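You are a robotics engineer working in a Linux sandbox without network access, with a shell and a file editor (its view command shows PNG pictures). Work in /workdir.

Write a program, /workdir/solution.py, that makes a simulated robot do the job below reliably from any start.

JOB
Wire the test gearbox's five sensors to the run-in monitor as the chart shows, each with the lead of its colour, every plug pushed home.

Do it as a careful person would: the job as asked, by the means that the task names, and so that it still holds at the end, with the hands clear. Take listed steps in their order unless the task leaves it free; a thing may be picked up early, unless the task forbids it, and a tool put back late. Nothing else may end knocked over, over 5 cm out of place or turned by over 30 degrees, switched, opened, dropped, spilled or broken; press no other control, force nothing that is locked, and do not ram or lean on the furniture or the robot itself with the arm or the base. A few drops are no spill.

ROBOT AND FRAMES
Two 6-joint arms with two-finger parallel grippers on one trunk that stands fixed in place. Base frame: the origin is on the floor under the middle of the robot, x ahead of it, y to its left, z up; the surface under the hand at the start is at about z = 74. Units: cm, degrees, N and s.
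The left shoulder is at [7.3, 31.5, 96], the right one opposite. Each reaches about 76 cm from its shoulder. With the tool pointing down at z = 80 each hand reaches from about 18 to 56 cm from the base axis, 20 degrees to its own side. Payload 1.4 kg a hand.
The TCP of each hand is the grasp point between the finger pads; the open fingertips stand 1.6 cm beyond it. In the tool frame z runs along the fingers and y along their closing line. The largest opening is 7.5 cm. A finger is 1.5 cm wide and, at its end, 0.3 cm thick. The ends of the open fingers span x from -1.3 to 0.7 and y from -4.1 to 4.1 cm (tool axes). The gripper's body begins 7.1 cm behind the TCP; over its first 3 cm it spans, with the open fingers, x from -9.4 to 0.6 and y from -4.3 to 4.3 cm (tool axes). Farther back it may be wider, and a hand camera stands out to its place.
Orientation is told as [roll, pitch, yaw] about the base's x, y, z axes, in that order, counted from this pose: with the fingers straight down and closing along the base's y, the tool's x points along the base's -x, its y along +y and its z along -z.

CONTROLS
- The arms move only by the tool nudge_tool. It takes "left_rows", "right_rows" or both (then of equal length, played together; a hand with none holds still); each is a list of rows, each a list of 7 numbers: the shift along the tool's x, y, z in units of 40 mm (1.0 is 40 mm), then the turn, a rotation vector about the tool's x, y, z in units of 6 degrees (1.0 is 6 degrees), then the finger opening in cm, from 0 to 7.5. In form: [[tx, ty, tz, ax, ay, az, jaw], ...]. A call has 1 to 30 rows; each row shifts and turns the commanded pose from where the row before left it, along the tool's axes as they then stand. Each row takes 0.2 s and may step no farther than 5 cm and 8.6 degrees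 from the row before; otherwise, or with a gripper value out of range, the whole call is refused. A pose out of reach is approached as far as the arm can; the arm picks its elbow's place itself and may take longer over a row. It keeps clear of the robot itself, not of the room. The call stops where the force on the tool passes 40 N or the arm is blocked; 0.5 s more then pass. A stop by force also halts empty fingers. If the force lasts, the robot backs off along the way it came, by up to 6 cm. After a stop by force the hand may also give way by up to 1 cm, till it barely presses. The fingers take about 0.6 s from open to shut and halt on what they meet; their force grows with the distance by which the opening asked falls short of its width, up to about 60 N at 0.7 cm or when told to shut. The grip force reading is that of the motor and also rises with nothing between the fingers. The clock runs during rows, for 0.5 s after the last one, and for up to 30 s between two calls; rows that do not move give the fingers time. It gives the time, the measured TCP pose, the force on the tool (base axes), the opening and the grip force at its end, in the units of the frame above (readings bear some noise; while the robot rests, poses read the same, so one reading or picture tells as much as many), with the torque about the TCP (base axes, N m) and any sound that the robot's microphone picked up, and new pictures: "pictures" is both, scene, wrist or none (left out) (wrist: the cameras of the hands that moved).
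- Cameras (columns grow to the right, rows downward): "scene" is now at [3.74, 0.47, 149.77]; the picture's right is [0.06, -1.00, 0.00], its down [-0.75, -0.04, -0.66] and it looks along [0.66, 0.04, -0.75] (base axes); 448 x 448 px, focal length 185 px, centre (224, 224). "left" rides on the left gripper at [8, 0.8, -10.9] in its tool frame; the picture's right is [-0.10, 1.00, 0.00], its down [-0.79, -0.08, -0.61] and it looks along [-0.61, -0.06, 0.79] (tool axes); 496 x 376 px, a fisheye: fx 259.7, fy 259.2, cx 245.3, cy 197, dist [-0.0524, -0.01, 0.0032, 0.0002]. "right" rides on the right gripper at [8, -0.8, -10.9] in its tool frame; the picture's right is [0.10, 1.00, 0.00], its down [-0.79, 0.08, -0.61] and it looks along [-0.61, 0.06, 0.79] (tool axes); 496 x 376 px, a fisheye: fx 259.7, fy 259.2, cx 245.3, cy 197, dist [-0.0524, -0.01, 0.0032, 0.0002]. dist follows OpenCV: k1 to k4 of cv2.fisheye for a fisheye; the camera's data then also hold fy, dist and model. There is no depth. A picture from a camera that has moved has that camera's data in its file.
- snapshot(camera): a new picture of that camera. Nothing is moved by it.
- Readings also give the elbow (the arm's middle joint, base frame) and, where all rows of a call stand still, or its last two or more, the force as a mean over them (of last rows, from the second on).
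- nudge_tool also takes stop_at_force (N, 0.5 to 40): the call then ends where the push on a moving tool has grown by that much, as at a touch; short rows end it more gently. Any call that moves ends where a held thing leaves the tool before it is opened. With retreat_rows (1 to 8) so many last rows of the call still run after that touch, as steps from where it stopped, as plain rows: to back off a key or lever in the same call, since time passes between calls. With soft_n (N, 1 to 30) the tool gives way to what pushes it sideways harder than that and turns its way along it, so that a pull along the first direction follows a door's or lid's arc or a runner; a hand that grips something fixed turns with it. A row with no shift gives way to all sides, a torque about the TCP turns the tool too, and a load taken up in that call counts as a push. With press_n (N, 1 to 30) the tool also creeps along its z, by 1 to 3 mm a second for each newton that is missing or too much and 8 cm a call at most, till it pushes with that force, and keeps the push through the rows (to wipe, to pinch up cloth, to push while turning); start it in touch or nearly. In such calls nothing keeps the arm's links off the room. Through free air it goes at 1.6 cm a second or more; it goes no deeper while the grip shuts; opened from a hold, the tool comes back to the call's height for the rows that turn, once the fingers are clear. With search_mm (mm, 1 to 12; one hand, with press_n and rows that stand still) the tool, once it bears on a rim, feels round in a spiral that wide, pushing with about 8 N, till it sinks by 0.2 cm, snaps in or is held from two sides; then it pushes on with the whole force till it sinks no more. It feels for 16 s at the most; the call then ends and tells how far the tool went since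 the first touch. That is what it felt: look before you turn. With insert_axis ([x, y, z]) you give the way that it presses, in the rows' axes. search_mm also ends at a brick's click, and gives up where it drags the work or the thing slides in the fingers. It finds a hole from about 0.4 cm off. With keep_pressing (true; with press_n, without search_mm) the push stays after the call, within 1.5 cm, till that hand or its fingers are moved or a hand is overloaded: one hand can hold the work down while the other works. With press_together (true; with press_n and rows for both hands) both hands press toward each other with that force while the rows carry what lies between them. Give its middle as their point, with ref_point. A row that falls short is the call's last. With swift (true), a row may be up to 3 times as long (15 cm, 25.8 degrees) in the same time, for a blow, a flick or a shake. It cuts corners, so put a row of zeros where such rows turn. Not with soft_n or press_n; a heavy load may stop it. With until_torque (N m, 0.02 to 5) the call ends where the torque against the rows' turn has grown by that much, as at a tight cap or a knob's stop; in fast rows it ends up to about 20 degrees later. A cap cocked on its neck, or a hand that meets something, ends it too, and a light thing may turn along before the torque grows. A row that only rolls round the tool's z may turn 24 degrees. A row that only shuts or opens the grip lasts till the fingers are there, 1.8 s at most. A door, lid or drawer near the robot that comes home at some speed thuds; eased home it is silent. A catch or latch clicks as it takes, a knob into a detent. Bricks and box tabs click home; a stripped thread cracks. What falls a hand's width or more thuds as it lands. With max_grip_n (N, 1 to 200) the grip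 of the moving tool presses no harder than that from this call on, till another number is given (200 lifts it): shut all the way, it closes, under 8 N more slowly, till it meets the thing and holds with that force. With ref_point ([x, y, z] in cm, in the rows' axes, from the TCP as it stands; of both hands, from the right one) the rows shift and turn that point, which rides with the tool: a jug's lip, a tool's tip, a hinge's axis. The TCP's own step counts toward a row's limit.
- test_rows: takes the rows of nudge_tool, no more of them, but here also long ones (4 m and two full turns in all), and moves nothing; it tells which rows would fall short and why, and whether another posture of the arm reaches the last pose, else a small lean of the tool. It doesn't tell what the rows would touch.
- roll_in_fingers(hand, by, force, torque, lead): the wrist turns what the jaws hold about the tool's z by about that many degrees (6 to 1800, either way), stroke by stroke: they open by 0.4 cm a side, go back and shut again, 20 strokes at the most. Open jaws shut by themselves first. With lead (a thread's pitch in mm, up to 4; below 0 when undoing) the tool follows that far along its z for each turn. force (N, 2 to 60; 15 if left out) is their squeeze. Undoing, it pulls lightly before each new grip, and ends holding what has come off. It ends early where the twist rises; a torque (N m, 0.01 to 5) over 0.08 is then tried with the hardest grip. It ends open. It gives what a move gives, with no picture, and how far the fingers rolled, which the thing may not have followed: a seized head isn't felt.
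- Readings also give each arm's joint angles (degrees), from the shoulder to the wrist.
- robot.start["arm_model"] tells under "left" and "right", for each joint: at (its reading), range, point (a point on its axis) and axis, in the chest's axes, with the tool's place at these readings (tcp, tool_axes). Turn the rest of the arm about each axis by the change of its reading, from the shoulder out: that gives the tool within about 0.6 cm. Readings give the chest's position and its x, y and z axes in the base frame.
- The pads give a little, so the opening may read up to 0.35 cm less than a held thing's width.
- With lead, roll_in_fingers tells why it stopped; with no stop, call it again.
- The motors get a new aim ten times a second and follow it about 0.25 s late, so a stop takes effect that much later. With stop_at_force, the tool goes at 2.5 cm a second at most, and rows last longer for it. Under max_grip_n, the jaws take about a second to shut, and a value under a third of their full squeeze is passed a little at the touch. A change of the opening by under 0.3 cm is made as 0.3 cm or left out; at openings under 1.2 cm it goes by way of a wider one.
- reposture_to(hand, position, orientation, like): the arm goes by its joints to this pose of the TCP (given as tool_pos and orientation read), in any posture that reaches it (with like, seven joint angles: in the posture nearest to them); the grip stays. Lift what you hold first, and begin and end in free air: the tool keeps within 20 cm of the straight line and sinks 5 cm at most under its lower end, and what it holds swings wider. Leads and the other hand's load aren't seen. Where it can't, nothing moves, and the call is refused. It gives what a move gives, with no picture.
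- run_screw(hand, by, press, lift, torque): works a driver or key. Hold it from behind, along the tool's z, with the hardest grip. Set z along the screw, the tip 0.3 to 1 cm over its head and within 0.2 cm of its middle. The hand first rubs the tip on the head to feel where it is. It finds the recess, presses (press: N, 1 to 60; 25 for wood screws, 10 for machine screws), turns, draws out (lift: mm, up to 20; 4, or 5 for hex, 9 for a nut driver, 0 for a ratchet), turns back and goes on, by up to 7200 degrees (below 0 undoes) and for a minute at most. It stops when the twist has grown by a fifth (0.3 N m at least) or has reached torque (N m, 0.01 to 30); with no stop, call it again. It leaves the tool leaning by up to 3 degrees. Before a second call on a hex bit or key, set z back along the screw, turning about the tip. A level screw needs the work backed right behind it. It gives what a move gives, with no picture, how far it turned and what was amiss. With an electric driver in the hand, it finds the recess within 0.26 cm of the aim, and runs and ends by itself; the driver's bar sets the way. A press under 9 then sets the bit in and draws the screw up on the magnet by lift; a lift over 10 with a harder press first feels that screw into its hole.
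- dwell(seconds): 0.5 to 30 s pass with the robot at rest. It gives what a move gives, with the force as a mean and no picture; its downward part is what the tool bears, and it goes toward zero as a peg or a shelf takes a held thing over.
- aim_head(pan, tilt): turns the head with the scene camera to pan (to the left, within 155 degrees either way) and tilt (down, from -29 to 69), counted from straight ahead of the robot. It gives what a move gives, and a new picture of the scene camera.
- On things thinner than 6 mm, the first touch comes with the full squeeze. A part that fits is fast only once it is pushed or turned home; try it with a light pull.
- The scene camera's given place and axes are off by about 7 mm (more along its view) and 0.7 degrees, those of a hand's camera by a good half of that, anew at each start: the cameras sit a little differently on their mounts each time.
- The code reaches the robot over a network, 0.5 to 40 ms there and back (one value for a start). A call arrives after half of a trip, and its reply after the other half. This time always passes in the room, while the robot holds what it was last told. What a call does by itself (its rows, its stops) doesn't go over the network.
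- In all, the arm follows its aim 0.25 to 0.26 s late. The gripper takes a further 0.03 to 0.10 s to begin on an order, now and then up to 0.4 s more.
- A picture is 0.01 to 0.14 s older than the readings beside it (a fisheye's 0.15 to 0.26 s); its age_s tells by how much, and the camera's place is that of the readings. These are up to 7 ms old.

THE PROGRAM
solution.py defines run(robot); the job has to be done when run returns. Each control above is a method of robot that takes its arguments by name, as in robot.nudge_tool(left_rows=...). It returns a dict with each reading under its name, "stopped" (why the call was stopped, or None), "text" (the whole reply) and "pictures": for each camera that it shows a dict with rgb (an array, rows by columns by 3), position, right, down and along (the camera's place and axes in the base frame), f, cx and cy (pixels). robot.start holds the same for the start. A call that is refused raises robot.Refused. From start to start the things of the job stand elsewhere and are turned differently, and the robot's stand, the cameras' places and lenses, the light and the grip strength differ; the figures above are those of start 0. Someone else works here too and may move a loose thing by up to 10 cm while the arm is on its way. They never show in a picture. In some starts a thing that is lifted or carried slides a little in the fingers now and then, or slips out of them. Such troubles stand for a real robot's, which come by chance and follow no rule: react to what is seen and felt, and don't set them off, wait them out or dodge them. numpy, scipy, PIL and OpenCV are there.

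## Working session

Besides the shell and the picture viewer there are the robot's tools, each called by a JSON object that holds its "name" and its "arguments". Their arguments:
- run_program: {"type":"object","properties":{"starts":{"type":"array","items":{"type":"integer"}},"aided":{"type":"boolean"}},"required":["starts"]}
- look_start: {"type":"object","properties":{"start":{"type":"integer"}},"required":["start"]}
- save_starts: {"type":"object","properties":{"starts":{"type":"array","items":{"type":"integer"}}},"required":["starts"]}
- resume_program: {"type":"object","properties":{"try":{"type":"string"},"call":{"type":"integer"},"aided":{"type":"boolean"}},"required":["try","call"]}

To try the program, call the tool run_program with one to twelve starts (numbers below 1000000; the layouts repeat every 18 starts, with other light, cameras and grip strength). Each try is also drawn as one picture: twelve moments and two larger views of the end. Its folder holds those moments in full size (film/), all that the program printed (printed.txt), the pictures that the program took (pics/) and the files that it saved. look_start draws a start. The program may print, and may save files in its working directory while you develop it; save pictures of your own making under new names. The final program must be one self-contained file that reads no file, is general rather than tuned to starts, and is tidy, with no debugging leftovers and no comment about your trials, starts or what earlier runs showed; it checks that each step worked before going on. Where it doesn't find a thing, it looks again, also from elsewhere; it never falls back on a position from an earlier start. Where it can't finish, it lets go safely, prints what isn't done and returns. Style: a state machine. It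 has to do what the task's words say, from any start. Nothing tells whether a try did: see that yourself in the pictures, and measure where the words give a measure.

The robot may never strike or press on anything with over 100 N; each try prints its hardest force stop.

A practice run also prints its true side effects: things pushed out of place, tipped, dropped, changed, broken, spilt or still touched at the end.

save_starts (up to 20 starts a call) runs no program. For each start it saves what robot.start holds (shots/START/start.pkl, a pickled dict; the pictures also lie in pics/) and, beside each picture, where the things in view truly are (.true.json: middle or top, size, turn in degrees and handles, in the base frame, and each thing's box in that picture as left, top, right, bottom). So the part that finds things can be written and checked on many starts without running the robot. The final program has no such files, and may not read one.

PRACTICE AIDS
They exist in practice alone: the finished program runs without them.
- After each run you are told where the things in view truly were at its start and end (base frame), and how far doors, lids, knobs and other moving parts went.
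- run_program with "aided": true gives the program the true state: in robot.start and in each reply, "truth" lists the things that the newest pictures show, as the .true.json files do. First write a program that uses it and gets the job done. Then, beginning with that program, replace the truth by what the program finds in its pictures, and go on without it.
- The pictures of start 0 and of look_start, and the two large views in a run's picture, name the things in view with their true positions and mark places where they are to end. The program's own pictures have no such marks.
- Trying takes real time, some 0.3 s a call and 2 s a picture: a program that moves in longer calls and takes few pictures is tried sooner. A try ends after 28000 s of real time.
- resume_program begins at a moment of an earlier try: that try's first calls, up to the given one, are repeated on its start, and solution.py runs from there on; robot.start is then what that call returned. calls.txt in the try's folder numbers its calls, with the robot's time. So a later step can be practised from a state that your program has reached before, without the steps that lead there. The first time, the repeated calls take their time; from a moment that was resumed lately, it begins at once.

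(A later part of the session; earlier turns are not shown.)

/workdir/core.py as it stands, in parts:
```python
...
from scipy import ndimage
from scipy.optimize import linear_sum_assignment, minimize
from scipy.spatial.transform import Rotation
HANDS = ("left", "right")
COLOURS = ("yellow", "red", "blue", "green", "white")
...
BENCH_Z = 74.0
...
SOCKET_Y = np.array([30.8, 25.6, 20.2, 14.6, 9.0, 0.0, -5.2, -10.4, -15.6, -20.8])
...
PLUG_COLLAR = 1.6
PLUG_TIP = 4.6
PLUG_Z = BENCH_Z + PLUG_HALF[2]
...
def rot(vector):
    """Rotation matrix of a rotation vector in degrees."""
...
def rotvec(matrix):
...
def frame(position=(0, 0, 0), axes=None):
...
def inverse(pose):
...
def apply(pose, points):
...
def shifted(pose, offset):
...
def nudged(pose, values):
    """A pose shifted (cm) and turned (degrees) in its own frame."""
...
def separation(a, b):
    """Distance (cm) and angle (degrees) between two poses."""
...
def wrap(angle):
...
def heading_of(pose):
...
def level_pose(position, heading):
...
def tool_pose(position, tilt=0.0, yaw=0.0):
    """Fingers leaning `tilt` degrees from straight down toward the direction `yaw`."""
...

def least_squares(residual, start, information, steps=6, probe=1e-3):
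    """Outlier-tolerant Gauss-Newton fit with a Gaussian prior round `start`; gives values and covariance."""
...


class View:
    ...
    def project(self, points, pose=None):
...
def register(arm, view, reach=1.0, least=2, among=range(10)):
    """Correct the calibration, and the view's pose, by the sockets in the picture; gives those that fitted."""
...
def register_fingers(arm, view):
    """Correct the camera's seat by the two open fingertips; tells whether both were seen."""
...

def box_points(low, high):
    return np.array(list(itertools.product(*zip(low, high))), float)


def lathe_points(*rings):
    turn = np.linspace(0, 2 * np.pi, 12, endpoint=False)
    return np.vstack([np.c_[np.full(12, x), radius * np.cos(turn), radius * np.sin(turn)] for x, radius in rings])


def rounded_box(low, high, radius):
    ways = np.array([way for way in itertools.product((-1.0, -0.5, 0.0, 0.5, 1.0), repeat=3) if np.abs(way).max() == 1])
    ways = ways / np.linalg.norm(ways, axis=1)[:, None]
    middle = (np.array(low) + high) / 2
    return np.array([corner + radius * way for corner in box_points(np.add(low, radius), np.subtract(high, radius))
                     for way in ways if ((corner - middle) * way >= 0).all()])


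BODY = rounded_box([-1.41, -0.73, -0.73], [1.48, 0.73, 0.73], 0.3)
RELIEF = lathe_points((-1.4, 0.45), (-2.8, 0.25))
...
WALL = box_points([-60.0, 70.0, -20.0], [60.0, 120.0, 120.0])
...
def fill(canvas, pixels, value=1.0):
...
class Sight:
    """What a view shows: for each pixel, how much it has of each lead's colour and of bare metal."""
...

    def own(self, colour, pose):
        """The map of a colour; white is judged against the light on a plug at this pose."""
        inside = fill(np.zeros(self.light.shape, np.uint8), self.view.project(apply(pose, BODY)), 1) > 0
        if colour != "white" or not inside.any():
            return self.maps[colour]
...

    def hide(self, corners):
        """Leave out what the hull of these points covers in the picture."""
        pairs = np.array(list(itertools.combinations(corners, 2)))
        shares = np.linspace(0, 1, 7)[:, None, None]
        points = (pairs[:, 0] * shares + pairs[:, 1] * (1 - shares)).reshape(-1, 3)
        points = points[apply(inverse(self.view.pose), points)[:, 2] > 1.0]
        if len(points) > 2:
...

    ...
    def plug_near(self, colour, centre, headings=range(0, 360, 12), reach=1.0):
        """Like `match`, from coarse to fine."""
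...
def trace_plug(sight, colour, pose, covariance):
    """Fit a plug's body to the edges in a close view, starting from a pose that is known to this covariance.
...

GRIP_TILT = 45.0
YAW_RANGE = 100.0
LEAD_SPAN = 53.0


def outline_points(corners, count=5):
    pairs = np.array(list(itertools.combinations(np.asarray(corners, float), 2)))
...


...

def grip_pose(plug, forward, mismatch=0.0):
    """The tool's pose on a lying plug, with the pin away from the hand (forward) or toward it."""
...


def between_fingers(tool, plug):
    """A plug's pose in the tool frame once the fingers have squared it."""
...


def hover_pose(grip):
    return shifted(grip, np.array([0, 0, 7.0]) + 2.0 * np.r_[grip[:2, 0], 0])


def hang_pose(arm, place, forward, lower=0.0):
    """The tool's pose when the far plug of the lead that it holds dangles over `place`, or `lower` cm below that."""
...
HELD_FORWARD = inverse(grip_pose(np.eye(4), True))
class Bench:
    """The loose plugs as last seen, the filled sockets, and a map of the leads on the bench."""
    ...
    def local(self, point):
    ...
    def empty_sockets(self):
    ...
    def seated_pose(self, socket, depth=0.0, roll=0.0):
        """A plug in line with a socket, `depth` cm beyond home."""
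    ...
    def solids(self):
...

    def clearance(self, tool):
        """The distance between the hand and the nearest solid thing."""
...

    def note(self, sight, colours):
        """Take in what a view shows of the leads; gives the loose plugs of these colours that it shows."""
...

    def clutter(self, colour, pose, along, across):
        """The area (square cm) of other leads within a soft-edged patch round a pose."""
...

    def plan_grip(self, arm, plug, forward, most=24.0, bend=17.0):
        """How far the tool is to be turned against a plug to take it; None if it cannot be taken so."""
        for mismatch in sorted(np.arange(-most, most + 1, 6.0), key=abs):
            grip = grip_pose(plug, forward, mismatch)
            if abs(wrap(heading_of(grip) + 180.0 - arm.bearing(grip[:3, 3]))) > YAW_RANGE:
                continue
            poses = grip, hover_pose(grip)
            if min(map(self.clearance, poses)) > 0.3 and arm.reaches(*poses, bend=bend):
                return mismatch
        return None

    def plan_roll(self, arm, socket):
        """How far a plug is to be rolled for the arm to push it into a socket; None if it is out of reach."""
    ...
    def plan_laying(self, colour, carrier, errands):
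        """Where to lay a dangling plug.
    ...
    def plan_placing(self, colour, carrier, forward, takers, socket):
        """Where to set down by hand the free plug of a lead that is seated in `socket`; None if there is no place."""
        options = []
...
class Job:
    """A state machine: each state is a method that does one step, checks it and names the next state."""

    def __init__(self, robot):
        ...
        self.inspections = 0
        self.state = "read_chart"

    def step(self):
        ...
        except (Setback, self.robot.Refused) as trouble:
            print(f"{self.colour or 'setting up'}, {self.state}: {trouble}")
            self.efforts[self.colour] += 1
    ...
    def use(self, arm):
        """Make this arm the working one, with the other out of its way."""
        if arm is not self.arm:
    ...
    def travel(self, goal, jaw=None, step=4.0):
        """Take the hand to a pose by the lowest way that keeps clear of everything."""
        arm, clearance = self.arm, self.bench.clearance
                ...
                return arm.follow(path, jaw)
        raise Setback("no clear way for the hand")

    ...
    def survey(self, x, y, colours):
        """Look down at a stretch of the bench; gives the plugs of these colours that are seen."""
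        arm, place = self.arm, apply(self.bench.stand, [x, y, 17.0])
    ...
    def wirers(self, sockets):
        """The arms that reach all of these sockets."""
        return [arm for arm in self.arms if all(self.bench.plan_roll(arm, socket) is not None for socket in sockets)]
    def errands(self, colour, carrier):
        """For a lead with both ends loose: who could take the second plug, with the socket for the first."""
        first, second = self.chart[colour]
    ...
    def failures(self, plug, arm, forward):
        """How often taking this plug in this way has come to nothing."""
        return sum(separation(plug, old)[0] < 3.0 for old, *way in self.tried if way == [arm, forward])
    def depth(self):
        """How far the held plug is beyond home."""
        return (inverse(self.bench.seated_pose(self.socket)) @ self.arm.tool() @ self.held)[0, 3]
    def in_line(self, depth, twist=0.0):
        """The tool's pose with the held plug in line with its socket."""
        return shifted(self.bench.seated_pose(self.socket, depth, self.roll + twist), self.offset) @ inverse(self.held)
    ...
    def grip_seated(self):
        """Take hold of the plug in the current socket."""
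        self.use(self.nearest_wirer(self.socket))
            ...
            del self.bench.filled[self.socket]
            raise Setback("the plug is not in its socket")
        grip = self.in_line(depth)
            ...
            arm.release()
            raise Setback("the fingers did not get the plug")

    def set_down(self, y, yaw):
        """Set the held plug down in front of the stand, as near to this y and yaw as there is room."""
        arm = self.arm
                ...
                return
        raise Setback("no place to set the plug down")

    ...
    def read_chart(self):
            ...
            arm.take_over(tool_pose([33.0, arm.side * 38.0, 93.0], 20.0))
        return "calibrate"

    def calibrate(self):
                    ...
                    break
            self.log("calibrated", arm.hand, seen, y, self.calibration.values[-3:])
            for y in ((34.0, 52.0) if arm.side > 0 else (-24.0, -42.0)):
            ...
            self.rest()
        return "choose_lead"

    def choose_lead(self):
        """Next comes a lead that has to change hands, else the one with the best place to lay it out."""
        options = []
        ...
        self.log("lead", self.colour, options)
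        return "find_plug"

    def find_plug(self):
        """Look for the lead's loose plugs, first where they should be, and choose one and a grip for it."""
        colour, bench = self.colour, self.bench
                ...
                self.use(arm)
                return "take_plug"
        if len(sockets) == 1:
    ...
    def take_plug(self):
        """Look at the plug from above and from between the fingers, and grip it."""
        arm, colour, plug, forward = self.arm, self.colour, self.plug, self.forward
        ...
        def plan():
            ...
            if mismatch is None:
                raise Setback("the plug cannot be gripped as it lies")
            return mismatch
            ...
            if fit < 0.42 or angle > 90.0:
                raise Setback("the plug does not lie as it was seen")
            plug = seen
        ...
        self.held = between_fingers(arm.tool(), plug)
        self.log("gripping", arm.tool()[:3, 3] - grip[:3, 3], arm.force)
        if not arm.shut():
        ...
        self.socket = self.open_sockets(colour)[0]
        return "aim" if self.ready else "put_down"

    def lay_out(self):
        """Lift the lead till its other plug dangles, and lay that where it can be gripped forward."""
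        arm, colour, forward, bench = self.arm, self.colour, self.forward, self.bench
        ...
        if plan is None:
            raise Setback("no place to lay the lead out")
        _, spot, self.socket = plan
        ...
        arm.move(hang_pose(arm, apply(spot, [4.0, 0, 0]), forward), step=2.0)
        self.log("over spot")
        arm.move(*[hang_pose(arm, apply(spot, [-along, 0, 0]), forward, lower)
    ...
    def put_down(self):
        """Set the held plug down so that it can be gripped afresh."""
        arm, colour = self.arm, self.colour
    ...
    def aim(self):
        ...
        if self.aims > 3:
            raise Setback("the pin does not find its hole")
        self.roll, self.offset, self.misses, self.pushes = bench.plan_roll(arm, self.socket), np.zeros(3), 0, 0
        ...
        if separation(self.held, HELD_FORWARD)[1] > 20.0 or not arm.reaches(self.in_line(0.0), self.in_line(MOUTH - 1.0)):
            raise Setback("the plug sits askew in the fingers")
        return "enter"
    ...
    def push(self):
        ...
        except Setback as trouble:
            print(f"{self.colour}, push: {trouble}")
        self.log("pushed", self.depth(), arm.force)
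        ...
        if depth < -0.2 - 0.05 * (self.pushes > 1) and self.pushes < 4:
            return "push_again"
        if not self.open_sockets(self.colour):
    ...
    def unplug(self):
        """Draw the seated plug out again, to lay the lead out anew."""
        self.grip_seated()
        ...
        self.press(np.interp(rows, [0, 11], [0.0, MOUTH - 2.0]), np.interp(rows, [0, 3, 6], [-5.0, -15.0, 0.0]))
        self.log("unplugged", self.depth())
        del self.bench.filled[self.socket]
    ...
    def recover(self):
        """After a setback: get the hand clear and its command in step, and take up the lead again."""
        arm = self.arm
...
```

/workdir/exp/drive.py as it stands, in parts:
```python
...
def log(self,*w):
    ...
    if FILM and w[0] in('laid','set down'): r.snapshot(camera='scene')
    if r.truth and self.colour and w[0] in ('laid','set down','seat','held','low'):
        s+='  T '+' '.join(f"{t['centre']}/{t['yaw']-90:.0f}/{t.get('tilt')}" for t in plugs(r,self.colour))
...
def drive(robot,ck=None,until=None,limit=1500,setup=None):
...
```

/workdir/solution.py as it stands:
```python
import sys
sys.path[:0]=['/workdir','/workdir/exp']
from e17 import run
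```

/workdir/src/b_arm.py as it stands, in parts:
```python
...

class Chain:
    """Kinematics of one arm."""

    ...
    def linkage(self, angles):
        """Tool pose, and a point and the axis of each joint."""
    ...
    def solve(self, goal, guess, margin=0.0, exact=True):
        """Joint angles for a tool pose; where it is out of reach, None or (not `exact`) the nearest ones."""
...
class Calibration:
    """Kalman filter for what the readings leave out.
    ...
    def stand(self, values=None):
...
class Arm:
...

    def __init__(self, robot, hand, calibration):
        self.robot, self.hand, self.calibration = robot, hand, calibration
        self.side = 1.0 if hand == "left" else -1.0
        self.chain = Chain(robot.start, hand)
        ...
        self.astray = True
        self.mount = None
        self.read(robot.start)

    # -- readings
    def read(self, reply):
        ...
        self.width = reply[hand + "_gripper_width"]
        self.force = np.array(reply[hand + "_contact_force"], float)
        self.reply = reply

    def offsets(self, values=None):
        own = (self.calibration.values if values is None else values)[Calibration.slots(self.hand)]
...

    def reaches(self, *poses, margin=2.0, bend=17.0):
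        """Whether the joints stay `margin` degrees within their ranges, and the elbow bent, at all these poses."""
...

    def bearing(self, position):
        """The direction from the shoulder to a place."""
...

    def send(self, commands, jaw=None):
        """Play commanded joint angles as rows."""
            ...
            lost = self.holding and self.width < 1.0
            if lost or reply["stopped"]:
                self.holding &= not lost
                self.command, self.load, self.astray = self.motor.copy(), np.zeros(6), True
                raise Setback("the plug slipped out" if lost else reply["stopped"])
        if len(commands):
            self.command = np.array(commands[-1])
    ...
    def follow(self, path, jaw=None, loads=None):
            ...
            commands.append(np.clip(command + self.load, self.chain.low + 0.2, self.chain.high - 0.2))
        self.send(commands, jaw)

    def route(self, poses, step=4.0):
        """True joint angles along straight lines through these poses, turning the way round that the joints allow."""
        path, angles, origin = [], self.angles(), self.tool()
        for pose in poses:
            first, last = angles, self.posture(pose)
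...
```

View /workdir/v/m.png

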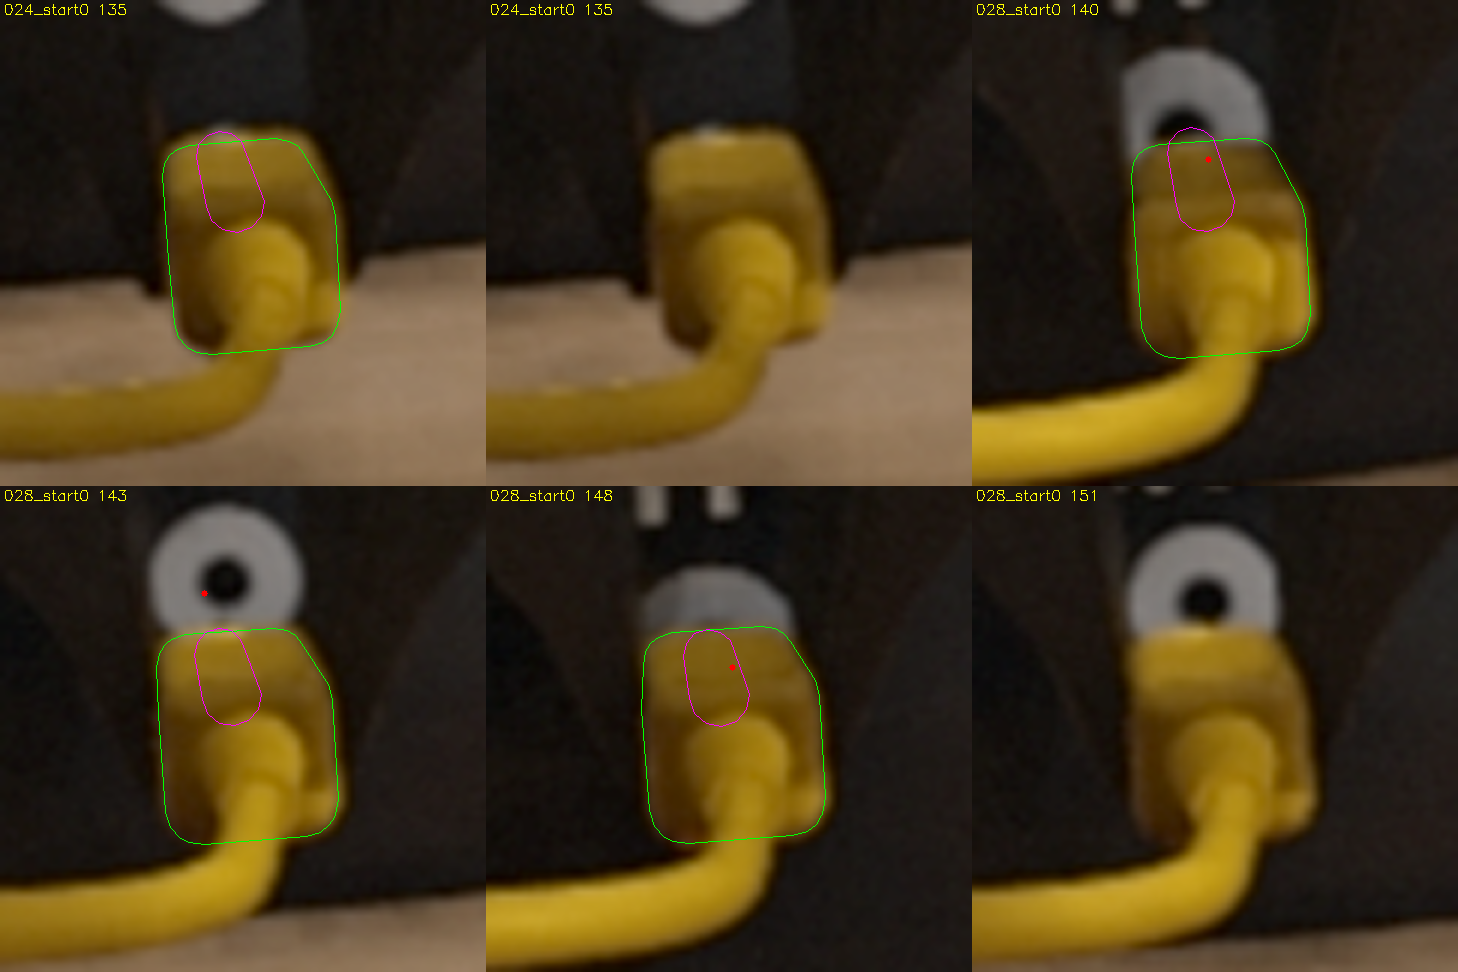

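```bash
cd /workdir && python - <<'E'
def sub(p,pairs):
    s=open(p).read()
    for a,b in pairs:
        assert s.count(a)==1,(p,a,s.count(a))
        s=s.replace(a,b)
    open(p,'w').write(s)
def between(p,a,b,new):
    s=open(p).read(); i=s.index(a); j=s.index(b,i) if b else len(s)
    open(p,'w').write(s[:i]+new+s[j:])

# geometry helpers move forward
sub('src/a_geom.py',[('''def least_squares(''','''def box_points(low, high):
    return np.array(list(itertools.product(*zip(low, high))), float)


def outline_points(corners, count=5):
    """Points along the lines between all pairs of corners."""
    pairs = np.array(list(itertools.combinations(np.asarray(corners, float), 2)))
    shares = np.linspace(0, 1, count)[:, None, None]
    return (pairs[:, 0] * shares + pairs[:, 1] * (1 - shares)).reshape(-1, 3)


def box_distance(corners, points):
    """How far points are outside an upright box."""
    beyond = np.maximum(corners.min(0) - points, points - corners.max(0))
    return np.linalg.norm(np.maximum(beyond, 0.0), axis=1) + np.minimum(beyond.max(1), 0.0)


def least_squares('''),('linear_sum_assignment, minimize','linear_sum_assignment')])
sub('src/d_plugs.py',[('''def box_points(low, high):
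    return np.array(list(itertools.product(*zip(low, high))), float)


''',''),('''        pairs = np.array(list(itertools.combinations(corners, 2)))
        shares = np.linspace(0, 1, 7)[:, None, None]
        points = (pairs[:, 0] * shares + pairs[:, 1] * (1 - shares)).reshape(-1, 3)
''','''        points = outline_points(corners, 7)
'''),('''    def own(self, colour, pose):
        """The map of a colour; white is judged against the light on a plug at this pose."""
        inside = fill(np.zeros(self.light.shape, np.uint8), self.view.project(apply(pose, BODY)), 1) > 0
''','''    def body_mask(self, pose):
        return fill(np.zeros(self.light.shape, np.uint8), self.view.project(apply(pose, BODY)), 1) > 0

    def cover(self, colour, pose):
        """The share of a plug's body at this pose that has this colour."""
        inside = self.body_mask(pose)
        return self.maps[colour][inside].sum() / max(inside.sum(), 1)

    def own(self, colour, pose):
        """The map of a colour; white is judged against the light on a plug at this pose."""
        inside = self.body_mask(pose)
''')])
between('src/e_bench.py','def outline_points','def grip_pose','')
sub('src/b_arm.py',[('''class Chain:
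''','''# The fingers, the gripper's body, the wrist and the camera (tool frame), and the platform under the shoulders.
HAND_POINTS = np.vstack([
    outline_points([*box_points([0.5, -2.2, 1.55], [0.6, 2.2, 1.55]), *box_points([-9.4, -4.3, -7.1], [0.6, 4.3, -7.1])]),
    outline_points(box_points([-9.4, -5.0, -10.1], [0.6, 5.0, -7.1])),
    outline_points(box_points([-7.8, -3.5, -22.0], [-0.8, 3.5, -10.1])),
    box_points([6.7, -2.1, -12.2], [9.3, 2.1, -9.6])])
PLATFORM = box_points([-50.0, -90.0, 0.0], [17.5, 90.0, 92.5])


class Chain:
'''),
('''    def __init__(self, robot, hand, calibration):
        self.robot, self.hand, self.calibration = robot, hand, calibration
''','''    def __init__(self, robot, hand, calibration, team):
        self.robot, self.hand, self.calibration, self.team = robot, hand, calibration, team
'''),
('''        self.mount = None
''','''        self.mount = None
        self.sounds = ""
'''),
('''        self.force = np.array(reply[hand + "_contact_force"], float)
''','''        self.force = np.array(reply[hand + "_contact_force"], float)
        self.sounds += reply.get("heard") or ""
'''),
('''    def offsets(self, values=None):''','''    def heard(self, sound):
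        """Whether this sound has come since the last asking."""
        came, self.sounds = sound in self.sounds, self.sounds.replace(sound, "")
        return came

    def offsets(self, values=None):'''),
('''            if lost or reply["stopped"]:
                self.holding &= not lost
                self.command, self.load, self.astray = self.motor.copy(), np.zeros(6), True
                raise Setback("the plug slipped out" if lost else reply["stopped"])
''','''            if lost or reply["stopped"]:
                self.holding &= not lost
                self.give_up("the plug slipped out" if lost else reply["stopped"])
'''),
('''    def send(self, commands''','''    def give_up(self, reason):
        """After a stop, the commanded pose of neither arm is known exactly any more."""
        for arm in self.team:
            arm.command, arm.load, arm.astray = arm.motor.copy(), np.zeros(6), True
        raise Setback(reason)

    def send(self, commands'''),
('''        self.send(commands, jaw)

''','''        self.send(commands, jaw)
        distance, angle = separation(self.tool(), self.chain.forward(path[-1]))
        if loads is None and (distance > 2.8 or angle > 9.0):
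            self.give_up("the hand did not get where it was sent")

'''),
])
between('src/b_arm.py','    def reaches(','    def bearing(','''    def platform_gap(self, angles):
        return box_distance(PLATFORM, apply(self.chain.forward(angles - self.offsets()), HAND_POINTS)).min()

    def easy_posture(self, pose, margin=2.0, bend=17.0):
        """Like `posture`, with the joints `margin` degrees within their ranges, the elbow bent and the platform clear."""
        angles = self.posture(pose)
        if angles is None or self.platform_gap(angles) < 0.3:
            return None
        motor = angles - self.offsets()
        spare = min((motor - self.chain.low).min(), (self.chain.high - motor).min())
        return angles if spare >= margin and motor[2] >= bend else None

    def reaches(self, *poses, **limits):
        return all(self.easy_posture(pose, **limits) is not None for pose in poses)

''')
between('src/e_bench.py','def grip_pose','def between_fingers','''def grip_pose(plug, forward, mismatch=0.0, tilt=GRIP_TILT):
    """The tool's pose on a lying plug, with the pin away from the hand (forward) or toward it."""
    droop = np.clip(-np.degrees(np.arcsin(plug[2, 0])), -8.0, 14.0) if forward else 0.0
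    place = level_pose(plug[:3, 3], heading_of(plug) + mismatch + (0.0 if forward else 180.0))
    offset = [0.0, 0, 1.15] if tilt < GRIP_TILT else [-1.0 if forward else -0.2, 0, 1.0]
    return nudged(place, [0, 0, 0, 0, droop, 0]) @ tool_pose(offset, tilt)


''')
sub('src/e_bench.py',[('GRIP_TILT = 45.0\n','GRIP_TILT = 45.0\nFETCH_TILT = 5.0\n'),
('''    return shifted(grip, np.array([0, 0, 7.0]) + 2.0 * np.r_[grip[:2, 0], 0])
''','''    return shifted(grip, [0, 0, 7.0])


def watching(pose, distance):
    """The tool's pose, with the same axes, whose camera has this pose's place in clear view below the fingers."""
    return pose @ frame(-(np.array([8.0, 0, -10.9]) + distance * rot([0, -17.0, 0])[:, 2]))
'''),
('''    def plan_grip(self, arm, plug, forward, most=24.0, bend=17.0):''','''    def plan_grip(self, arm, plug, forward, most=24.0, bend=17.0, tilt=GRIP_TILT):'''),
('''            grip = grip_pose(plug, forward, mismatch)
            if abs(wrap(heading_of(grip) + 180.0 - arm.bearing(grip[:3, 3]))) > YAW_RANGE:
                continue
            poses = grip, hover_pose(grip)
            if min(map(self.clearance, poses)) > 0.3 and arm.reaches(*poses, bend=bend):
                return mismatch
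''','''            grip = grip_pose(plug, forward, mismatch, tilt)
            turn = wrap(heading_of(grip) + 180.0 - arm.bearing(grip[:3, 3]))
            if abs(turn) <= YAW_RANGE and all(self.room(arm, pose, bend) > 0.3 for pose in (grip, hover_pose(grip))):
                return mismatch
''')])
between('src/e_bench.py','    def clearance(','    def note(','''    def clearance(self, arm, angles):
        """The distance of the hand and the wrist's motors from the nearest solid thing."""
        tool, joints, _ = arm.chain.linkage(angles)
        points = self.local(np.vstack([joints[3:5], apply(tool, HAND_POINTS)]))
        radii = np.r_[5.0, 7.5, np.zeros(len(HAND_POINTS))]
        return min((box_distance(box, points) - radii).min() for box in [WALL, *self.solids()])

    def room(self, arm, pose, bend=17.0):
        """The clearance at a tool pose; below zero also where it is out of reach."""
        angles = arm.easy_posture(pose, bend=bend)
        return -1.0 if angles is None else self.clearance(arm, angles)

''')
E
cat > src/g_job.py <<'E'


# ---------------------------------------------------------------- the job

MOUTH = PLUG_COLLAR - PLUG_TIP
PATIENCE = 14
PECKS = ((0.0, 0.0), (0.0, 0.0), (0.0, 0.25), (0.0, -0.25), (0.25, 0.0), (-0.25, 0.0), (0.0, 0.5), (0.0, -0.5))
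PUSHES = (13.0, 17.0, 20.0, 23.0, 26.0)
JAWS = (2.9, 2.2, 3.7)


def spread(*deviations):
    return np.diag(np.square(deviations))


class Job:
    """A state machine: each state is a method that does one step, checks it and names the next state."""

    def __init__(self, robot):
        self.robot = robot
        self.calibration = Calibration()
        self.arms = []
        self.arms += [Arm(robot, hand, self.calibration, self.arms) for hand in HANDS]
        self.bench = Bench(self.calibration)
        self.chart = {}
        self.efforts = dict.fromkeys((*COLOURS, None), 0)
        self.tried = []
        self.colour = None
        self.arm = self.arms[0]
        self.socket = None
        self.placings = 0
        self.pushes = dict.fromkeys(range(10), 0)
        self.snapped = set()
        self.inspected = set()
        self.state = "read_chart"

    def step(self):
        try:
            self.state = getattr(self, self.state)()
        except (Setback, self.robot.Refused) as trouble:
            print(f"{self.colour or 'setting up'}, {self.state}: {trouble}")
            self.efforts[self.colour] += 1
            self.state = "recover"

    def log(self, *words):
        pass

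    # -- moving about

    def use(self, arm):
        """Make this arm the working one, with the other out of its way."""
        if arm is not self.arm:
            self.rest()
        self.arm = arm
        if arm.astray:
            arm.take_over(arm.reading)

    def travel(self, goal, jaw=None, step=4.0):
        """Take the hand to a pose by the lowest way that keeps clear of everything."""
        arm = self.arm

        def gap(angles):
            return min(self.bench.clearance(arm, angles), arm.platform_gap(angles) + 1.0)

        for height, back in ((10.0, 0.0), (10.0, 5.0), (16.0, 2.0), (20.0, 0.0), (26.0, 0.0), (26.0, 8.0), (7.0, 2.0)):
            ends = arm.tool(), goal
            vias = [shifted(pose, [-back, 0, max(0.0, BENCH_Z + height - pose[2, 3])]) for pose in ends]
            vias = [via for via, end in zip(vias, ends) if separation(via, end)[0] > 1.0 and arm.reaches(via)]
            path = arm.route([*vias, goal], step)
            least = min(1.5, gap(arm.angles()) - 0.3, gap(path[-1]) - 0.3)
            if all(gap(angles) > least for angles in path):
                return arm.follow(path, jaw)
        raise Setback("no clear way for the hand")

    def rest(self):
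        self.travel(self.arm.facing([28.0, self.arm.side * 44.0, BENCH_Z + 22.0], 20.0))

    def let_go(self, jaw=3.4):
        """Open the fingers and lift them clear."""
        arm = self.arm
        arm.release(jaw)
        tool = arm.tool()
        arm.move(shifted(tool, [0, 0, 2.5]), shifted(tool, [0, 0, 6.0]), step=2.0)

    def set_down(self, y, yaw):
        """Set the held plug down in front of the stand, as near to this y and yaw as there is room."""
        arm = self.arm
        y = arm.side * np.clip(arm.side * y, -16.0, 48.0)
        for shift, share in itertools.product((0.0, 6.0, 12.0), (1.0, 0.7, 0.4, 0.0)):
            place = np.array([self.bench.stand[0, 3] - 11.0, y + shift * np.sign(arm.side * 25.0 - y), BENCH_Z + 3.5])
            pose = arm.facing(place, self.tilt, share * np.clip(wrap(yaw - arm.bearing(place)), -70.0, 70.0))
            if all(self.bench.room(arm, each, 30.0) > 0.5 for each in (pose, hover_pose(pose))):
                self.travel(pose, step=3.0)
                self.let_go(4.0)
                self.bench.loose[self.colour][1:] = [pose]
                self.log("set down")
                return
        raise Setback("no place to set the plug down")

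    # -- keeping track of the leads

    def survey(self, x, y, colours):
        """Look down at a stretch of the bench; gives the plugs of these colours that are seen."""
        arm, place = self.arm, apply(self.bench.stand, [x, y, 0.0])
        poses = [watching(tool_pose(place, tilt), 30.0) for tilt in (10.0, 20.0)]
        poses += [watching(arm.facing(place, tilt), 26.0 + 0.2 * tilt) for tilt in (15.0, 25.0, 35.0, 45.0)]
        for pose in poses:
            if self.bench.room(arm, pose, 30.0) > 1.0:
                self.travel(pose, jaw=1.5)
                found = self.bench.note(Sight(arm.look()), colours)
                self.log("survey", x, y, found)
                return found
        return {colour: [] for colour in colours}

    def merge(self, colour, plugs):
        old = [p for p in self.bench.loose[colour] if all(separation(p, q)[0] > 2.6 for q in plugs)]
        self.bench.loose[colour] = (plugs + old)[:2]

    def open_sockets(self, colour):
        return [socket for socket in self.chart[colour] if socket not in self.bench.filled]

    def seated_socket(self):
        return next(socket for socket in self.chart[self.colour] if socket in self.bench.filled)

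    def wirers(self, sockets):
        """The arms that reach all of these sockets."""
        return [arm for arm in self.arms if all(self.bench.plan_roll(arm, socket) is not None for socket in sockets)]

    def nearest_wirer(self, socket):
        return min(self.wirers([socket]), key=lambda arm: -arm.side * (SOCKET_Y[socket] - 4.0))

    def errands(self, colour, carrier):
        """For a lead with both ends loose: who could take the second plug, with the socket for the first."""
        first, second = self.chart[colour]
        return [(taker, socket) for socket, other in ((first, second), (second, first))
                for taker in self.wirers([other]) if carrier in self.wirers([socket])]

    def failures(self, plug, *way):
        """How often taking this plug in this way has come to nothing."""
        return sum(separation(plug, old)[0] < 3.0 for old, old_way in self.tried if old_way == way)

    def grip_options(self, wirers):
        """The ways to take a loose plug of the current lead, each with its cost first."""
        bench = self.bench
        for plug, arm, forward, tilt in itertools.product(bench.loose[self.colour], self.arms, (True, False),
                                                          (GRIP_TILT, FETCH_TILT)):
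            mismatch = bench.plan_grip(arm, plug, forward, bend=32.0, tilt=tilt)
            if mismatch is not None:
                cost = abs(mismatch) / 12.0 + bench.clutter(self.colour, plug, 2.5, 2.0) + 2.0 * (arm is not self.arm)
                cost += max(0.0, 3.0 - bench.room(arm, grip_pose(plug, forward, mismatch, tilt))) / 2.0
                cost += 45.0 if tilt == FETCH_TILT else 10.0 * (not forward) + 20.0 * (arm not in wirers)
                yield cost + 7.0 * self.failures(plug, arm, forward, tilt), plug, arm, forward, tilt

    # -- at a socket

    def held_in_socket(self):
        """The held plug's pose in the frame of a plug that is home."""
        return inverse(self.bench.seated_pose(self.socket)) @ self.arm.tool() @ self.held

    def depth(self):
        """How far the held plug is beyond home."""
        return self.held_in_socket()[0, 3]

    def stray(self):
        """How far the held plug's axis passes from the middle of the hole (y and z)."""
        plug = self.held_in_socket()
        return apply(plug, [min(PLUG_TIP, PLUG_COLLAR - plug[0, 3]), 0, 0])[1:]

    def in_line(self, depth, twist=0.0):
        """The tool's pose with the held plug in line with its socket."""
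        return self.bench.seated_pose(self.socket, depth, self.roll + twist) @ inverse(self.held)

    def press(self, depths, forces=0.0, twists=0.0, aside=(0.0, 0.0)):
        """Go through these depths in line with the socket, or `aside` of it, pushing with these forces."""
        arm, path, loads = self.arm, [], []
        angles, axis = arm.angles(), self.bench.stand[:3, 0]
        for depth, force, twist, *offset in np.broadcast(depths, forces, twists, *np.transpose(aside)):
            angles = arm.chain.solve(shifted(self.in_line(depth, twist), [0, *offset]), angles, exact=False)
            path.append(angles)
            loads.append(arm.strain(angles, self.held[:3, 3], force * axis))
        arm.follow(path, loads=loads)

    def stroke(self, depth, aside):
        """Come forward to this depth with a short run-up; the joints repeat such a stroke closely."""
        start = depth - 1.1
        back = np.linspace(self.depth(), start, int(abs(self.depth() - start) / 0.6) + 2)[1:]
        self.press([*back, *np.linspace(start, depth, 4)], aside=aside)

    def draw_back(self):
        """Draw the pin back from its socket; tells whether it came."""
        self.press(np.linspace(self.depth(), MOUTH - 2.0, 6), [0.0, -3.0, -3.0, -2.0, 0.0, 0.0])
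        return self.depth() < MOUTH - 0.7

    def look_at_held(self, slide):
        """Correct the calibration by the open holes, and see how the plug sits in the fingers; gives the holes."""
        arm = self.arm
        view = arm.look()
        holes = register(arm, view, 1.0, 1, self.bench.empty_sockets())
        tool = arm.tool()
        plug, _, share = trace_plug(Sight(view), self.colour, tool @ self.held, spread(slide, 0.06, 0.3, 0.7, 7.0, 0.7))
        change = inverse(tool @ self.held) @ plug
        if share > 0.45:
            self.held = inverse(tool) @ plug
        self.log("held", holes, arm.width, share, change[:3, 3], rotvec(change[:3, :3])[1], self.depth() - MOUTH, self.stray())
        return holes

    def over_socket(self):
        self.roll = self.bench.plan_roll(self.arm, self.socket)
        return shifted(self.bench.seated_pose(self.socket, 0.0, self.roll) @ inverse(HELD_FORWARD), [-2.0, 0, 8.0])

    def look_at_socket(self):
        """How far beyond home the plug in the current socket is, seen from above; raises if it is not there."""
        arm, bench, socket = self.arm, self.bench, self.socket
        view = arm.look()
        holes = register(arm, view, 1.0, 1, bench.empty_sockets())
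        sight, doubt = Sight(view), 1.0 if holes else 2.5
        plug, _, share = trace_plug(sight, self.colour, bench.seated_pose(socket, -0.4, self.roll / 2),
                                    spread(0.8, 0.12 * doubt, 0.06 * doubt, 15.0, 1.0, 1.0))
        depth = (inverse(bench.seated_pose(socket)) @ plug)[0, 3]
        self.log("seat", socket, holes, depth, share, sight.cover(self.colour, plug))
        if share < 0.5 and sight.cover(self.colour, plug) < 0.5:
            del bench.filled[socket]
            self.snapped.discard(socket)
            bench.loose[self.colour].insert(0, bench.seated_pose(socket, -8.0))
            raise Setback("the plug is not in its socket")
        return depth

    def is_home(self, depth):
        """A plug is home if it looks so; one that was heard to snap in is given the benefit of the doubt."""
        if any([arm.heard("pop") for arm in self.arms]):
            self.snapped.clear()
        return depth > (-0.8 if self.socket in self.snapped else -0.15 - 0.1 * self.pushes[self.socket])

    def grip_seated(self):
        """Take hold of the plug in the current socket."""
        self.use(self.nearest_wirer(self.socket))
        arm = self.arm
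        self.held, self.forward, self.ready, self.tilt = HELD_FORWARD, True, True, GRIP_TILT
        self.travel(self.over_socket(), jaw=3.2)
        depth = self.look_at_socket()
        grip = self.in_line(depth)
        arm.move(shifted(grip, [-0.3, 0, 2.5]), grip, step=1.5)
        arm.settle(grip, slack=(0.2, 0.12, 0.12), lean=1.5, tries=3)
        self.held = between_fingers(arm.tool(), self.bench.seated_pose(self.socket, depth))
        if not arm.shut():
            raise Setback("the fingers did not get the plug")

    # -- states

    def read_chart(self):
        self.chart = {"yellow": (0, 7), "red": (1, 6), "blue": (2, 8), "green": (3, 5), "white": (4, 9)}
        self.calibration.values[-3:] = [48.5, 0, 0]
        for arm in self.arms:
            arm.take_over(tool_pose([33.0, arm.side * 38.0, 93.0], 20.0))
        return "calibrate"

    def calibrate(self):
        for arm in self.arms:
            self.arm, seen = arm, 0
            for x, y, z, tilt, yaw in ((38, 16, 87, 55, 0), (40, 2, 84, 55, 0), (38, 20, 88, 55, -40),
                                       (36, 8, 88, 50, 20), (40, 26, 84, 55, 0)):
                arm.move(tool_pose([x, arm.side * y, z], tilt, arm.side * yaw))
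                least = 7 if not seen and arm is self.arms[0] else 3
                seen += bool(register(arm, arm.look(), 1.0 if seen else 4.5, least))
            for y in (22.0, 12.0, 30.0):
                arm.move(tool_pose([34.0, arm.side * y, 84.0]))
                if register_fingers(arm, arm.look()):
                    break
            self.log("calibrated", arm.hand, seen, y, self.calibration.values[-3:])
            for y in ((36.0, 54.0) if arm.side > 0 else (-24.0, -42.0)):
                for colour, plugs in self.survey(-9.0, y, COLOURS).items():
                    self.merge(colour, plugs)
            self.rest()
        return "choose_lead"

    def choose_lead(self):
        """Next comes a lead that has to change hands, else the one with the best place to lay it out."""
        options = []
        for colour in COLOURS:
            sockets, plugs = self.open_sockets(colour), self.bench.loose[colour]
            if sockets and self.efforts[colour] < PATIENCE:
                arm = min(self.wirers(sockets), key=lambda arm: -arm.side * sum(plug[1, 3] for plug in plugs))
                plan = self.bench.plan_laying(colour, arm, self.errands(colour, arm))
                passes = bool(plugs) and plugs[0][1, 3] * arm.side < -10.0
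                options.append(((plan[0] if plan else 50.0) - 100.0 * passes + 20.0 * (not plugs)
                                + 200.0 * (self.efforts[colour] >= PATIENCE // 2), colour))
        if not options:
            return "inspect"
        self.colour, self.placings = min(options)[1], 0
        self.inspected.clear()
        self.log("lead", self.colour, options)
        return "find_plug"

    def find_plug(self):
        """Look for the lead's loose plugs, first where they should be, and choose one and a grip for it."""
        colour, bench = self.colour, self.bench
        sockets = self.open_sockets(colour)
        if not sockets or self.efforts[colour] >= PATIENCE:
            return "choose_lead"
        wirers = self.wirers(sockets)
        expected = [plug[:3, 3] for plug in bench.loose[colour]]
        likely = [np.clip(bench.local(place)[:2], [-11.0, -46.0], [4.0, 56.0]) for place in expected]
        others = [(-10.0, y) for y in np.arange(-44.0, 53.0, 16.0)] + [(x, y) for x in (4.0, 16.0) for y in (50.0, -40.0)]
        middle = likely[0][1] if likely else SOCKET_Y[sockets[0]]
        bench.loose[colour], options = [], []
        for index, (x, y) in enumerate(likely + sorted(others, key=lambda place: abs(place[1] - middle) + 1.5 * place[0])):
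            self.use(self.arm if y * self.arm.side > -14.0 else self.arms[self.arm.side > 0])
            self.merge(colour, self.survey(x, y, [colour])[colour])
            options = sorted(self.grip_options(wirers), key=lambda option: option[0])
            if len(bench.loose[colour]) >= len(sockets) or options and (options[0][0] < 18.0 or index + 1 >= len(likely)):
                break
        if options:
            _, self.plug, arm, self.forward, self.tilt = options[0]
            self.ready = self.forward and arm in wirers and self.tilt == GRIP_TILT
            partners = [plug[:3, 3] for plug in bench.loose[colour] if plug is not self.plug]
            partners += [place for place in expected if np.linalg.norm(place - self.plug[:3, 3]) > 3.0][-1:]
            self.partner = (partners + [np.array([30.0, self.plug[1, 3], PLUG_Z])])[0]
            if len(sockets) == 2 or self.ready or self.placings < 2:
                self.use(arm)
                return "take_plug"
        if len(sockets) == 1:
            self.socket = self.seated_socket()
            self.efforts[colour] += 1
            return "unplug"
        self.efforts[colour] += PATIENCE // 2
        return "choose_lead"

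    def take_plug(self):
        """Look at the plug from above and from between the fingers, and grip it."""
        arm, colour, plug, forward, tilt = self.arm, self.colour, self.plug, self.forward, self.tilt
        self.bench.loose[colour] = [plug, frame(self.partner)][:len(self.open_sockets(colour))]
        jaw = JAWS[self.failures(plug, arm, forward, tilt) % len(JAWS)]
        self.tried.append((plug, (arm, forward, tilt)))

        def plan():
            mismatch = self.bench.plan_grip(arm, plug, forward, 30.0, tilt=tilt)
            if mismatch is None:
                raise Setback("the plug cannot be gripped as it lies")
            return mismatch

        for _ in range(3):
            mismatch = plan()
            self.travel(hover_pose(grip_pose(plug, forward, mismatch, tilt)), jaw=jaw + 0.04 * abs(mismatch))
            sight = Sight(arm.look())
            fit, _, seen = sight.plug_near(colour, plug[:3, 3], heading_of(plug) + np.arange(-24, 25, 12), 2.5)
            self.log("hover", seen, fit, mismatch, forward, tilt, arm.hand)
            distance, angle = separation(seen, plug)
            if fit < 0.42 or angle > 90.0:
                raise Setback("the plug does not lie as it was seen")
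            plug = seen
            if distance < 1.5 and angle < 15.0:
                break
        ray = np.r_[apply(inverse(plug), sight.view.pose[:3, 3]), 0, 0, 0]
        doubt = spread(0.4, 0.3, 0.3, 4.0, 6.0, 5.0) + np.outer(ray, ray) / (ray @ ray)
        plug, doubt, share = trace_plug(sight, colour, plug, doubt)
        self.log("above", plug, np.degrees(np.arcsin(-plug[2, 0])), share)
        mismatch = plan()
        grip = grip_pose(plug, forward, mismatch, tilt)
        arm.move(shifted(grip, [0, 0, 3.0]), shifted(grip, [0, 0, 1.1]), jaw=jaw + 0.04 * abs(mismatch), step=1.5)
        closer, _, share = trace_plug(Sight(arm.look()), colour, plug, doubt + spread(0.15, 0.15, 0.15, 1.0, 1.0, 1.0))
        self.log("low", closer, np.degrees(np.arcsin(-closer[2, 0])), share)
        if share > 0.35:
            plug = closer
        grip = grip_pose(plug, forward, mismatch, tilt)
        arm.move(grip)
        arm.settle(grip, slack=(0.22, 0.22, 0.14), lean=2.5, tries=2)
        self.held = between_fingers(arm.tool(), plug)
        self.log("gripping", arm.tool()[:3, 3] - grip[:3, 3], arm.force)
        if not arm.shut():
            raise Setback(f"the fingers shut to {arm.width} cm, so not on the plug alone")
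        self.log("gripped", arm.width, forward, self.ready)
        self.tried.pop()
        self.misses = 0
        if tilt == FETCH_TILT:
            return "fetch"
        if len(self.open_sockets(colour)) == 2:
            return "lay_out"
        self.socket = self.open_sockets(colour)[0]
        return "aim" if self.ready else "put_down"

    def fetch(self):
        """Shift a plug that can only be gripped from above toward the open bench before the stand."""
        arm, bench = self.arm, self.bench
        self.efforts[self.colour] += 1
        tool = arm.tool()
        way = np.array([bench.stand[0, 3] - 10.0, arm.side * np.clip(arm.side * tool[1, 3], 0.0, 48.0), 0.0])
        way = (way - tool[:3, 3]) * [1, 1, 0]
        pose = shifted(tool, way * min(1.0, 7.0 / np.linalg.norm(way)) + [0, 0, 0.7])
        arm.move(shifted(tool, [0, 0, 2.5]), shifted(pose, [0, 0, 2.0]), pose, step=1.5)
        bench.loose[self.colour][0] = arm.tool() @ self.held
        self.let_go()
        self.log("set down")
        return "find_plug"

    def lay_out(self):
        """Lift the lead till its other plug dangles, and lay that where it can be gripped forward."""
        arm, colour, forward, bench = self.arm, self.colour, self.forward, self.bench
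        if self.ready:
            errands = self.errands(colour, arm)
        else:
            errands = [(taker, None) for taker in self.wirers(self.chart[colour])]
            self.efforts[colour] += 1
        plan = bench.plan_laying(colour, arm, errands)
        if plan is None:
            raise Setback("no place to lay the lead out")
        _, spot, self.socket = plan
        self.log("spot", spot, self.socket, plan[0])
        tool = arm.tool()
        x = np.clip(self.partner[0], 39.0, 46.0) if self.partner[0] > 31.0 else 28.0
        over = np.array([x, arm.side * np.clip(arm.side * self.partner[1], 2.0, 54.0), 0])
        while not arm.reaches(hang_pose(arm, over, forward)):
            over += 0.1 * (np.array([42.0, arm.side * 15.0, 0]) - over)
        between = (over + tool[:3, 3]) / 2
        bench.loose[colour] = [frame(over), spot]
        bench.leads[colour][:] = 0.0
        self.travel(arm.facing([*between[:2], BENCH_Z + 36.0], 55.0))
        arm.move(hang_pose(arm, over, forward))
        self.log("hung")
        bench.loose[colour].reverse()
        arm.move(hang_pose(arm, apply(spot, [4.0, 0, 0]), forward), step=2.0)
        self.log("over spot")
        arm.move(*[hang_pose(arm, apply(spot, [-along, 0, 0]), forward, lower)
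                   for along, lower in ((-3.0, 4.0), (2.0, 9.0), (9.0, 15.0), (21.0, 27.0))], step=2.5)
        self.log("laid")
        self.placings = 0
        if self.ready:
            del bench.loose[colour][1:]
            return "aim"
        way = np.sign(spot[1, 0])
        self.set_down(spot[1, 3] - way * (LEAD_SPAN + 1.0), way * 90.0 + 180.0 * forward)
        return "find_plug"

    def put_down(self):
        """Set the held plug down so that it can be gripped afresh."""
        arm, colour = self.arm, self.colour
        self.placings += 1
        self.efforts[colour] += 1
        sockets, plug = self.open_sockets(colour), None
        if len(sockets) == 1 and self.tilt == GRIP_TILT:
            plug = self.bench.plan_placing(colour, arm, self.forward, self.wirers(sockets), self.seated_socket())
        self.log("placing", plug)
        if plug is None:
            self.set_down(arm.tool()[1, 3], 0.0)
            return "find_plug"
        pose = shifted(grip_pose(plug, self.forward), [0, 0, 0.5])
        self.travel(hover_pose(pose), step=3.0)
        arm.move(pose, step=2.0)
        self.bench.loose[colour] = [plug]
        self.let_go()
        self.log("set down")
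        return "find_plug"

    def aim(self):
        """Bring the pin just below its socket, and see the hole and how the plug sits in the fingers."""
        arm = self.arm
        if self.misses >= len(PECKS):
            raise Setback("the pin does not find its hole")
        if not self.misses:
            self.roll = self.bench.plan_roll(arm, self.socket)
            self.travel(shifted(self.in_line(MOUTH - 4.0), [0, 0, -1.0]), step=3.0)
        for attempt in range(3):
            self.stroke(MOUTH - 2.2, (0.0, -1.0 - 0.5 * attempt))
            before = self.stray()
            holes = self.look_at_held(0.1 if self.misses else 0.4)
            if separation(self.held, HELD_FORWARD)[1] > 20.0 or not arm.reaches(self.in_line(0.0), self.in_line(MOUTH - 1.0)):
                raise Setback("the plug sits askew in the fingers")
            if self.socket in holes and np.linalg.norm(self.stray() - before) < 0.7:
                break
        return "enter"

    def enter(self):
        """Rehearse the stroke short of the hole, allow for its error, and feel the pin in."""
        aside = np.array(PECKS[self.misses])
        self.misses += 1
        self.stroke(MOUTH - 0.9, aside)
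        self.log("rehearsed", self.depth() - MOUTH, self.stray())
        aside = 2.0 * aside - self.stray()
        self.stroke(MOUTH + 0.2, aside)
        self.log("at mouth", self.depth() - MOUTH, self.stray(), self.arm.force)
        rows = np.arange(13)
        sway = np.interp(rows, [0, 1, 8, 10], [0.15, 0.3, 0.3, 0.0])[:, None] * np.c_[np.sin(rows), np.cos(rows)]
        self.press(MOUTH + np.interp(rows, [0, 8, 12], [0.4, 1.0, 1.8]), np.interp(rows, [5, 12], [0.0, 4.0]),
                   aside=aside + sway)
        self.log("entered", self.depth() - MOUTH, self.stray(), self.arm.force)
        unloaded = self.calibration.values, self.calibration.covariance, self.held
        holes = self.look_at_held(0.1)
        inside = self.depth() > MOUTH + 0.25 and np.linalg.norm(self.stray()) < (0.3 if holes else 0.5)
        self.calibration.values, self.calibration.covariance, self.held = unloaded
        return "push" if inside or not self.draw_back() else "aim"

    def push(self):
        """Twist and push the plug, harder each time, till it snaps home."""
        arm, socket = self.arm, self.socket
        twists, last = [0.0, 3.0, 6.0, 0.0, -6.0, -6.0, 0.0, 5.0, 0.0, 0.0], 4.0
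        arm.heard("snap")
        self.pushes[socket] += 1
        try:
            for force in PUSHES:
                share = np.minimum(np.arange(1, len(twists) + 1) / 5.0, 1.0)
                self.press(self.depth() * (1.0 - share), last + (force - last) * share, twists)
                self.log("pushed", force, self.depth(), self.stray(), arm.force, arm.sounds)
                last = force
                if arm.heard("snap"):
                    self.snapped.add(socket)
                    break
                if self.depth() < MOUTH + 0.9 and force > PUSHES[0] or np.linalg.norm(self.stray()) > 1.3:
                    if self.draw_back():
                        return "aim"
            self.press(min(self.depth(), 0.0), [last / 2, 0.0, 0.0])
        except Setback as trouble:
            print(f"{self.colour}, push: {trouble}")
            if arm.heard("snap"):
                self.snapped.add(socket)
        return "check_seat"

    def check_seat(self):
        """Let go of the plug and see that it is home."""
        arm = self.arm
        arm.release()
        self.bench.filled[self.socket] = self.colour
        if not self.open_sockets(self.colour):
            self.bench.loose[self.colour] = []
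        arm.move(shifted(arm.tool(), [-0.5, 0, 2.5]), self.over_socket(), step=2.0)
        self.use(arm)
        return "find_plug" if self.is_home(self.look_at_socket()) or self.pushes[self.socket] > 4 else "push_again"

    def push_again(self):
        self.grip_seated()
        self.misses = 1
        return "push"

    def unplug(self):
        """Draw the seated plug out again, to lay the lead out anew."""
        self.grip_seated()
        for force in PUSHES:
            rows = np.arange(12)
            self.press(np.interp(rows, [0, 11], [0.0, MOUTH - 2.0]), np.interp(rows, [0, 3, 6], [-5.0, -force, 0.0]))
            self.log("unplugged", self.depth())
            if self.depth() < MOUTH - 0.5:
                break
        else:
            self.arm.release()
            raise Setback("the plug does not come out")
        self.arm.heard("pop")
        del self.bench.filled[self.socket]
        self.snapped.discard(self.socket)
        self.partner = ([plug[:3, 3] for plug in self.bench.loose[self.colour]] + [np.array([30.0, self.arm.tool()[1, 3], PLUG_Z])])[0]
        self.misses = self.pushes[self.socket] = 0
        return "lay_out"

    def recover(self):
        """After a setback: get the hand clear and its command in step, and take up the lead again."""
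        arm = self.arm
        if self.efforts[self.colour] > 2 * PATIENCE or self.colour is None:
            return None
        if not arm.holding:
            arm.release(max(arm.jaw, 2.9))
        elif self.socket is not None and self.depth() > MOUTH - 1.0 and np.linalg.norm(self.stray()) < 2.0:
            if not self.draw_back():
                return "push"
        tool = arm.tool()
        rise = shifted(tool, [0, 0, max(0.5, BENCH_Z + 11.0 - tool[2, 3])])
        poses = [pose for pose in (shifted(rise, [-1.5, 0, 0]), rise, shifted(rise, [2.0, 0, 0])) if arm.reaches(pose)]
        if poses:
            arm.move(poses[0], step=3.0)
        self.use(arm)
        return "put_down" if arm.holding else "find_plug"

    def inspect(self):
        """Look at every plug once more; one that is not home is taken up again."""
        for socket in sorted(set(self.bench.filled) - self.inspected)[::int(self.arm.side)]:
            self.socket, self.colour = socket, self.bench.filled[socket]
            self.inspected.add(socket)
            self.use(self.nearest_wirer(socket))
            self.travel(self.over_socket(), jaw=3.2)
            if not self.is_home(self.look_at_socket()) and self.pushes[socket] <= 4:
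                return "push_again"
        self.rest()
        return None
E
./build.sh; python -c "import core"; grep -n "calibration.values\b.*=" core.py | head -20
```

```text
629:            calibration.values, calibration.covariance = values, covariance
670:    arm.calibration.values, arm.calibration.covariance = values, covariance
1341:        self.calibration.values[-3:] = [48.5, 0, 0]
1577:        self.calibration.values, self.calibration.covariance, self.held = unloaded
```

```bash
cd /workdir && cat > exp/e18.py <<'E'
from core import *
import core
from drive import *
def run(robot):
    def setup(job):
        arm=job.arm; b=job.bench
        for a in job.arms: a.team=job.arms; a.sounds=''
        job.tilt=45.; job.pushes=dict.fromkeys(range(10),0); job.snapped=set(); job.inspected=set()
        def P(*w): job.log(*w)
        for socket in (7,3,9,5):
            job.socket=socket; job.misses=0
            for target in ((0,0),(.35,0),(-.35,0),(0,.35),(0,-.35),(0,0)):
                core.PECKS=[target]*9
                job.aim(); nxt=job.enter()
                P('TRY',socket,target,nxt,plugs(job.robot,'yellow')[0]['centre'],plugs(job.robot,'yellow')[-1]['centre'])
                for f in (6,12,18,24):
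                    if job.depth()<MOUTH-0.7: break
                    job.press(np.linspace(job.depth(),MOUTH-2,10),np.interp(np.arange(10),[0,2,4,7],[-2,-f,-f,0]),[0,3,0,-3,0,3,0,0,0,0])
                    P('out',f,job.depth()-MOUTH,arm.force)
        job.state=None
    drive(robot,ck='024_start0/ck/0135_enter.pkl',setup=setup)
E
sed -i 's/e17/e18/' solution.py; sed -i "s/'laid','set down','seat','held','low'/'laid','set down','seat','held','low','hung'/" exp/drive.py
```

```text
(no output)
```

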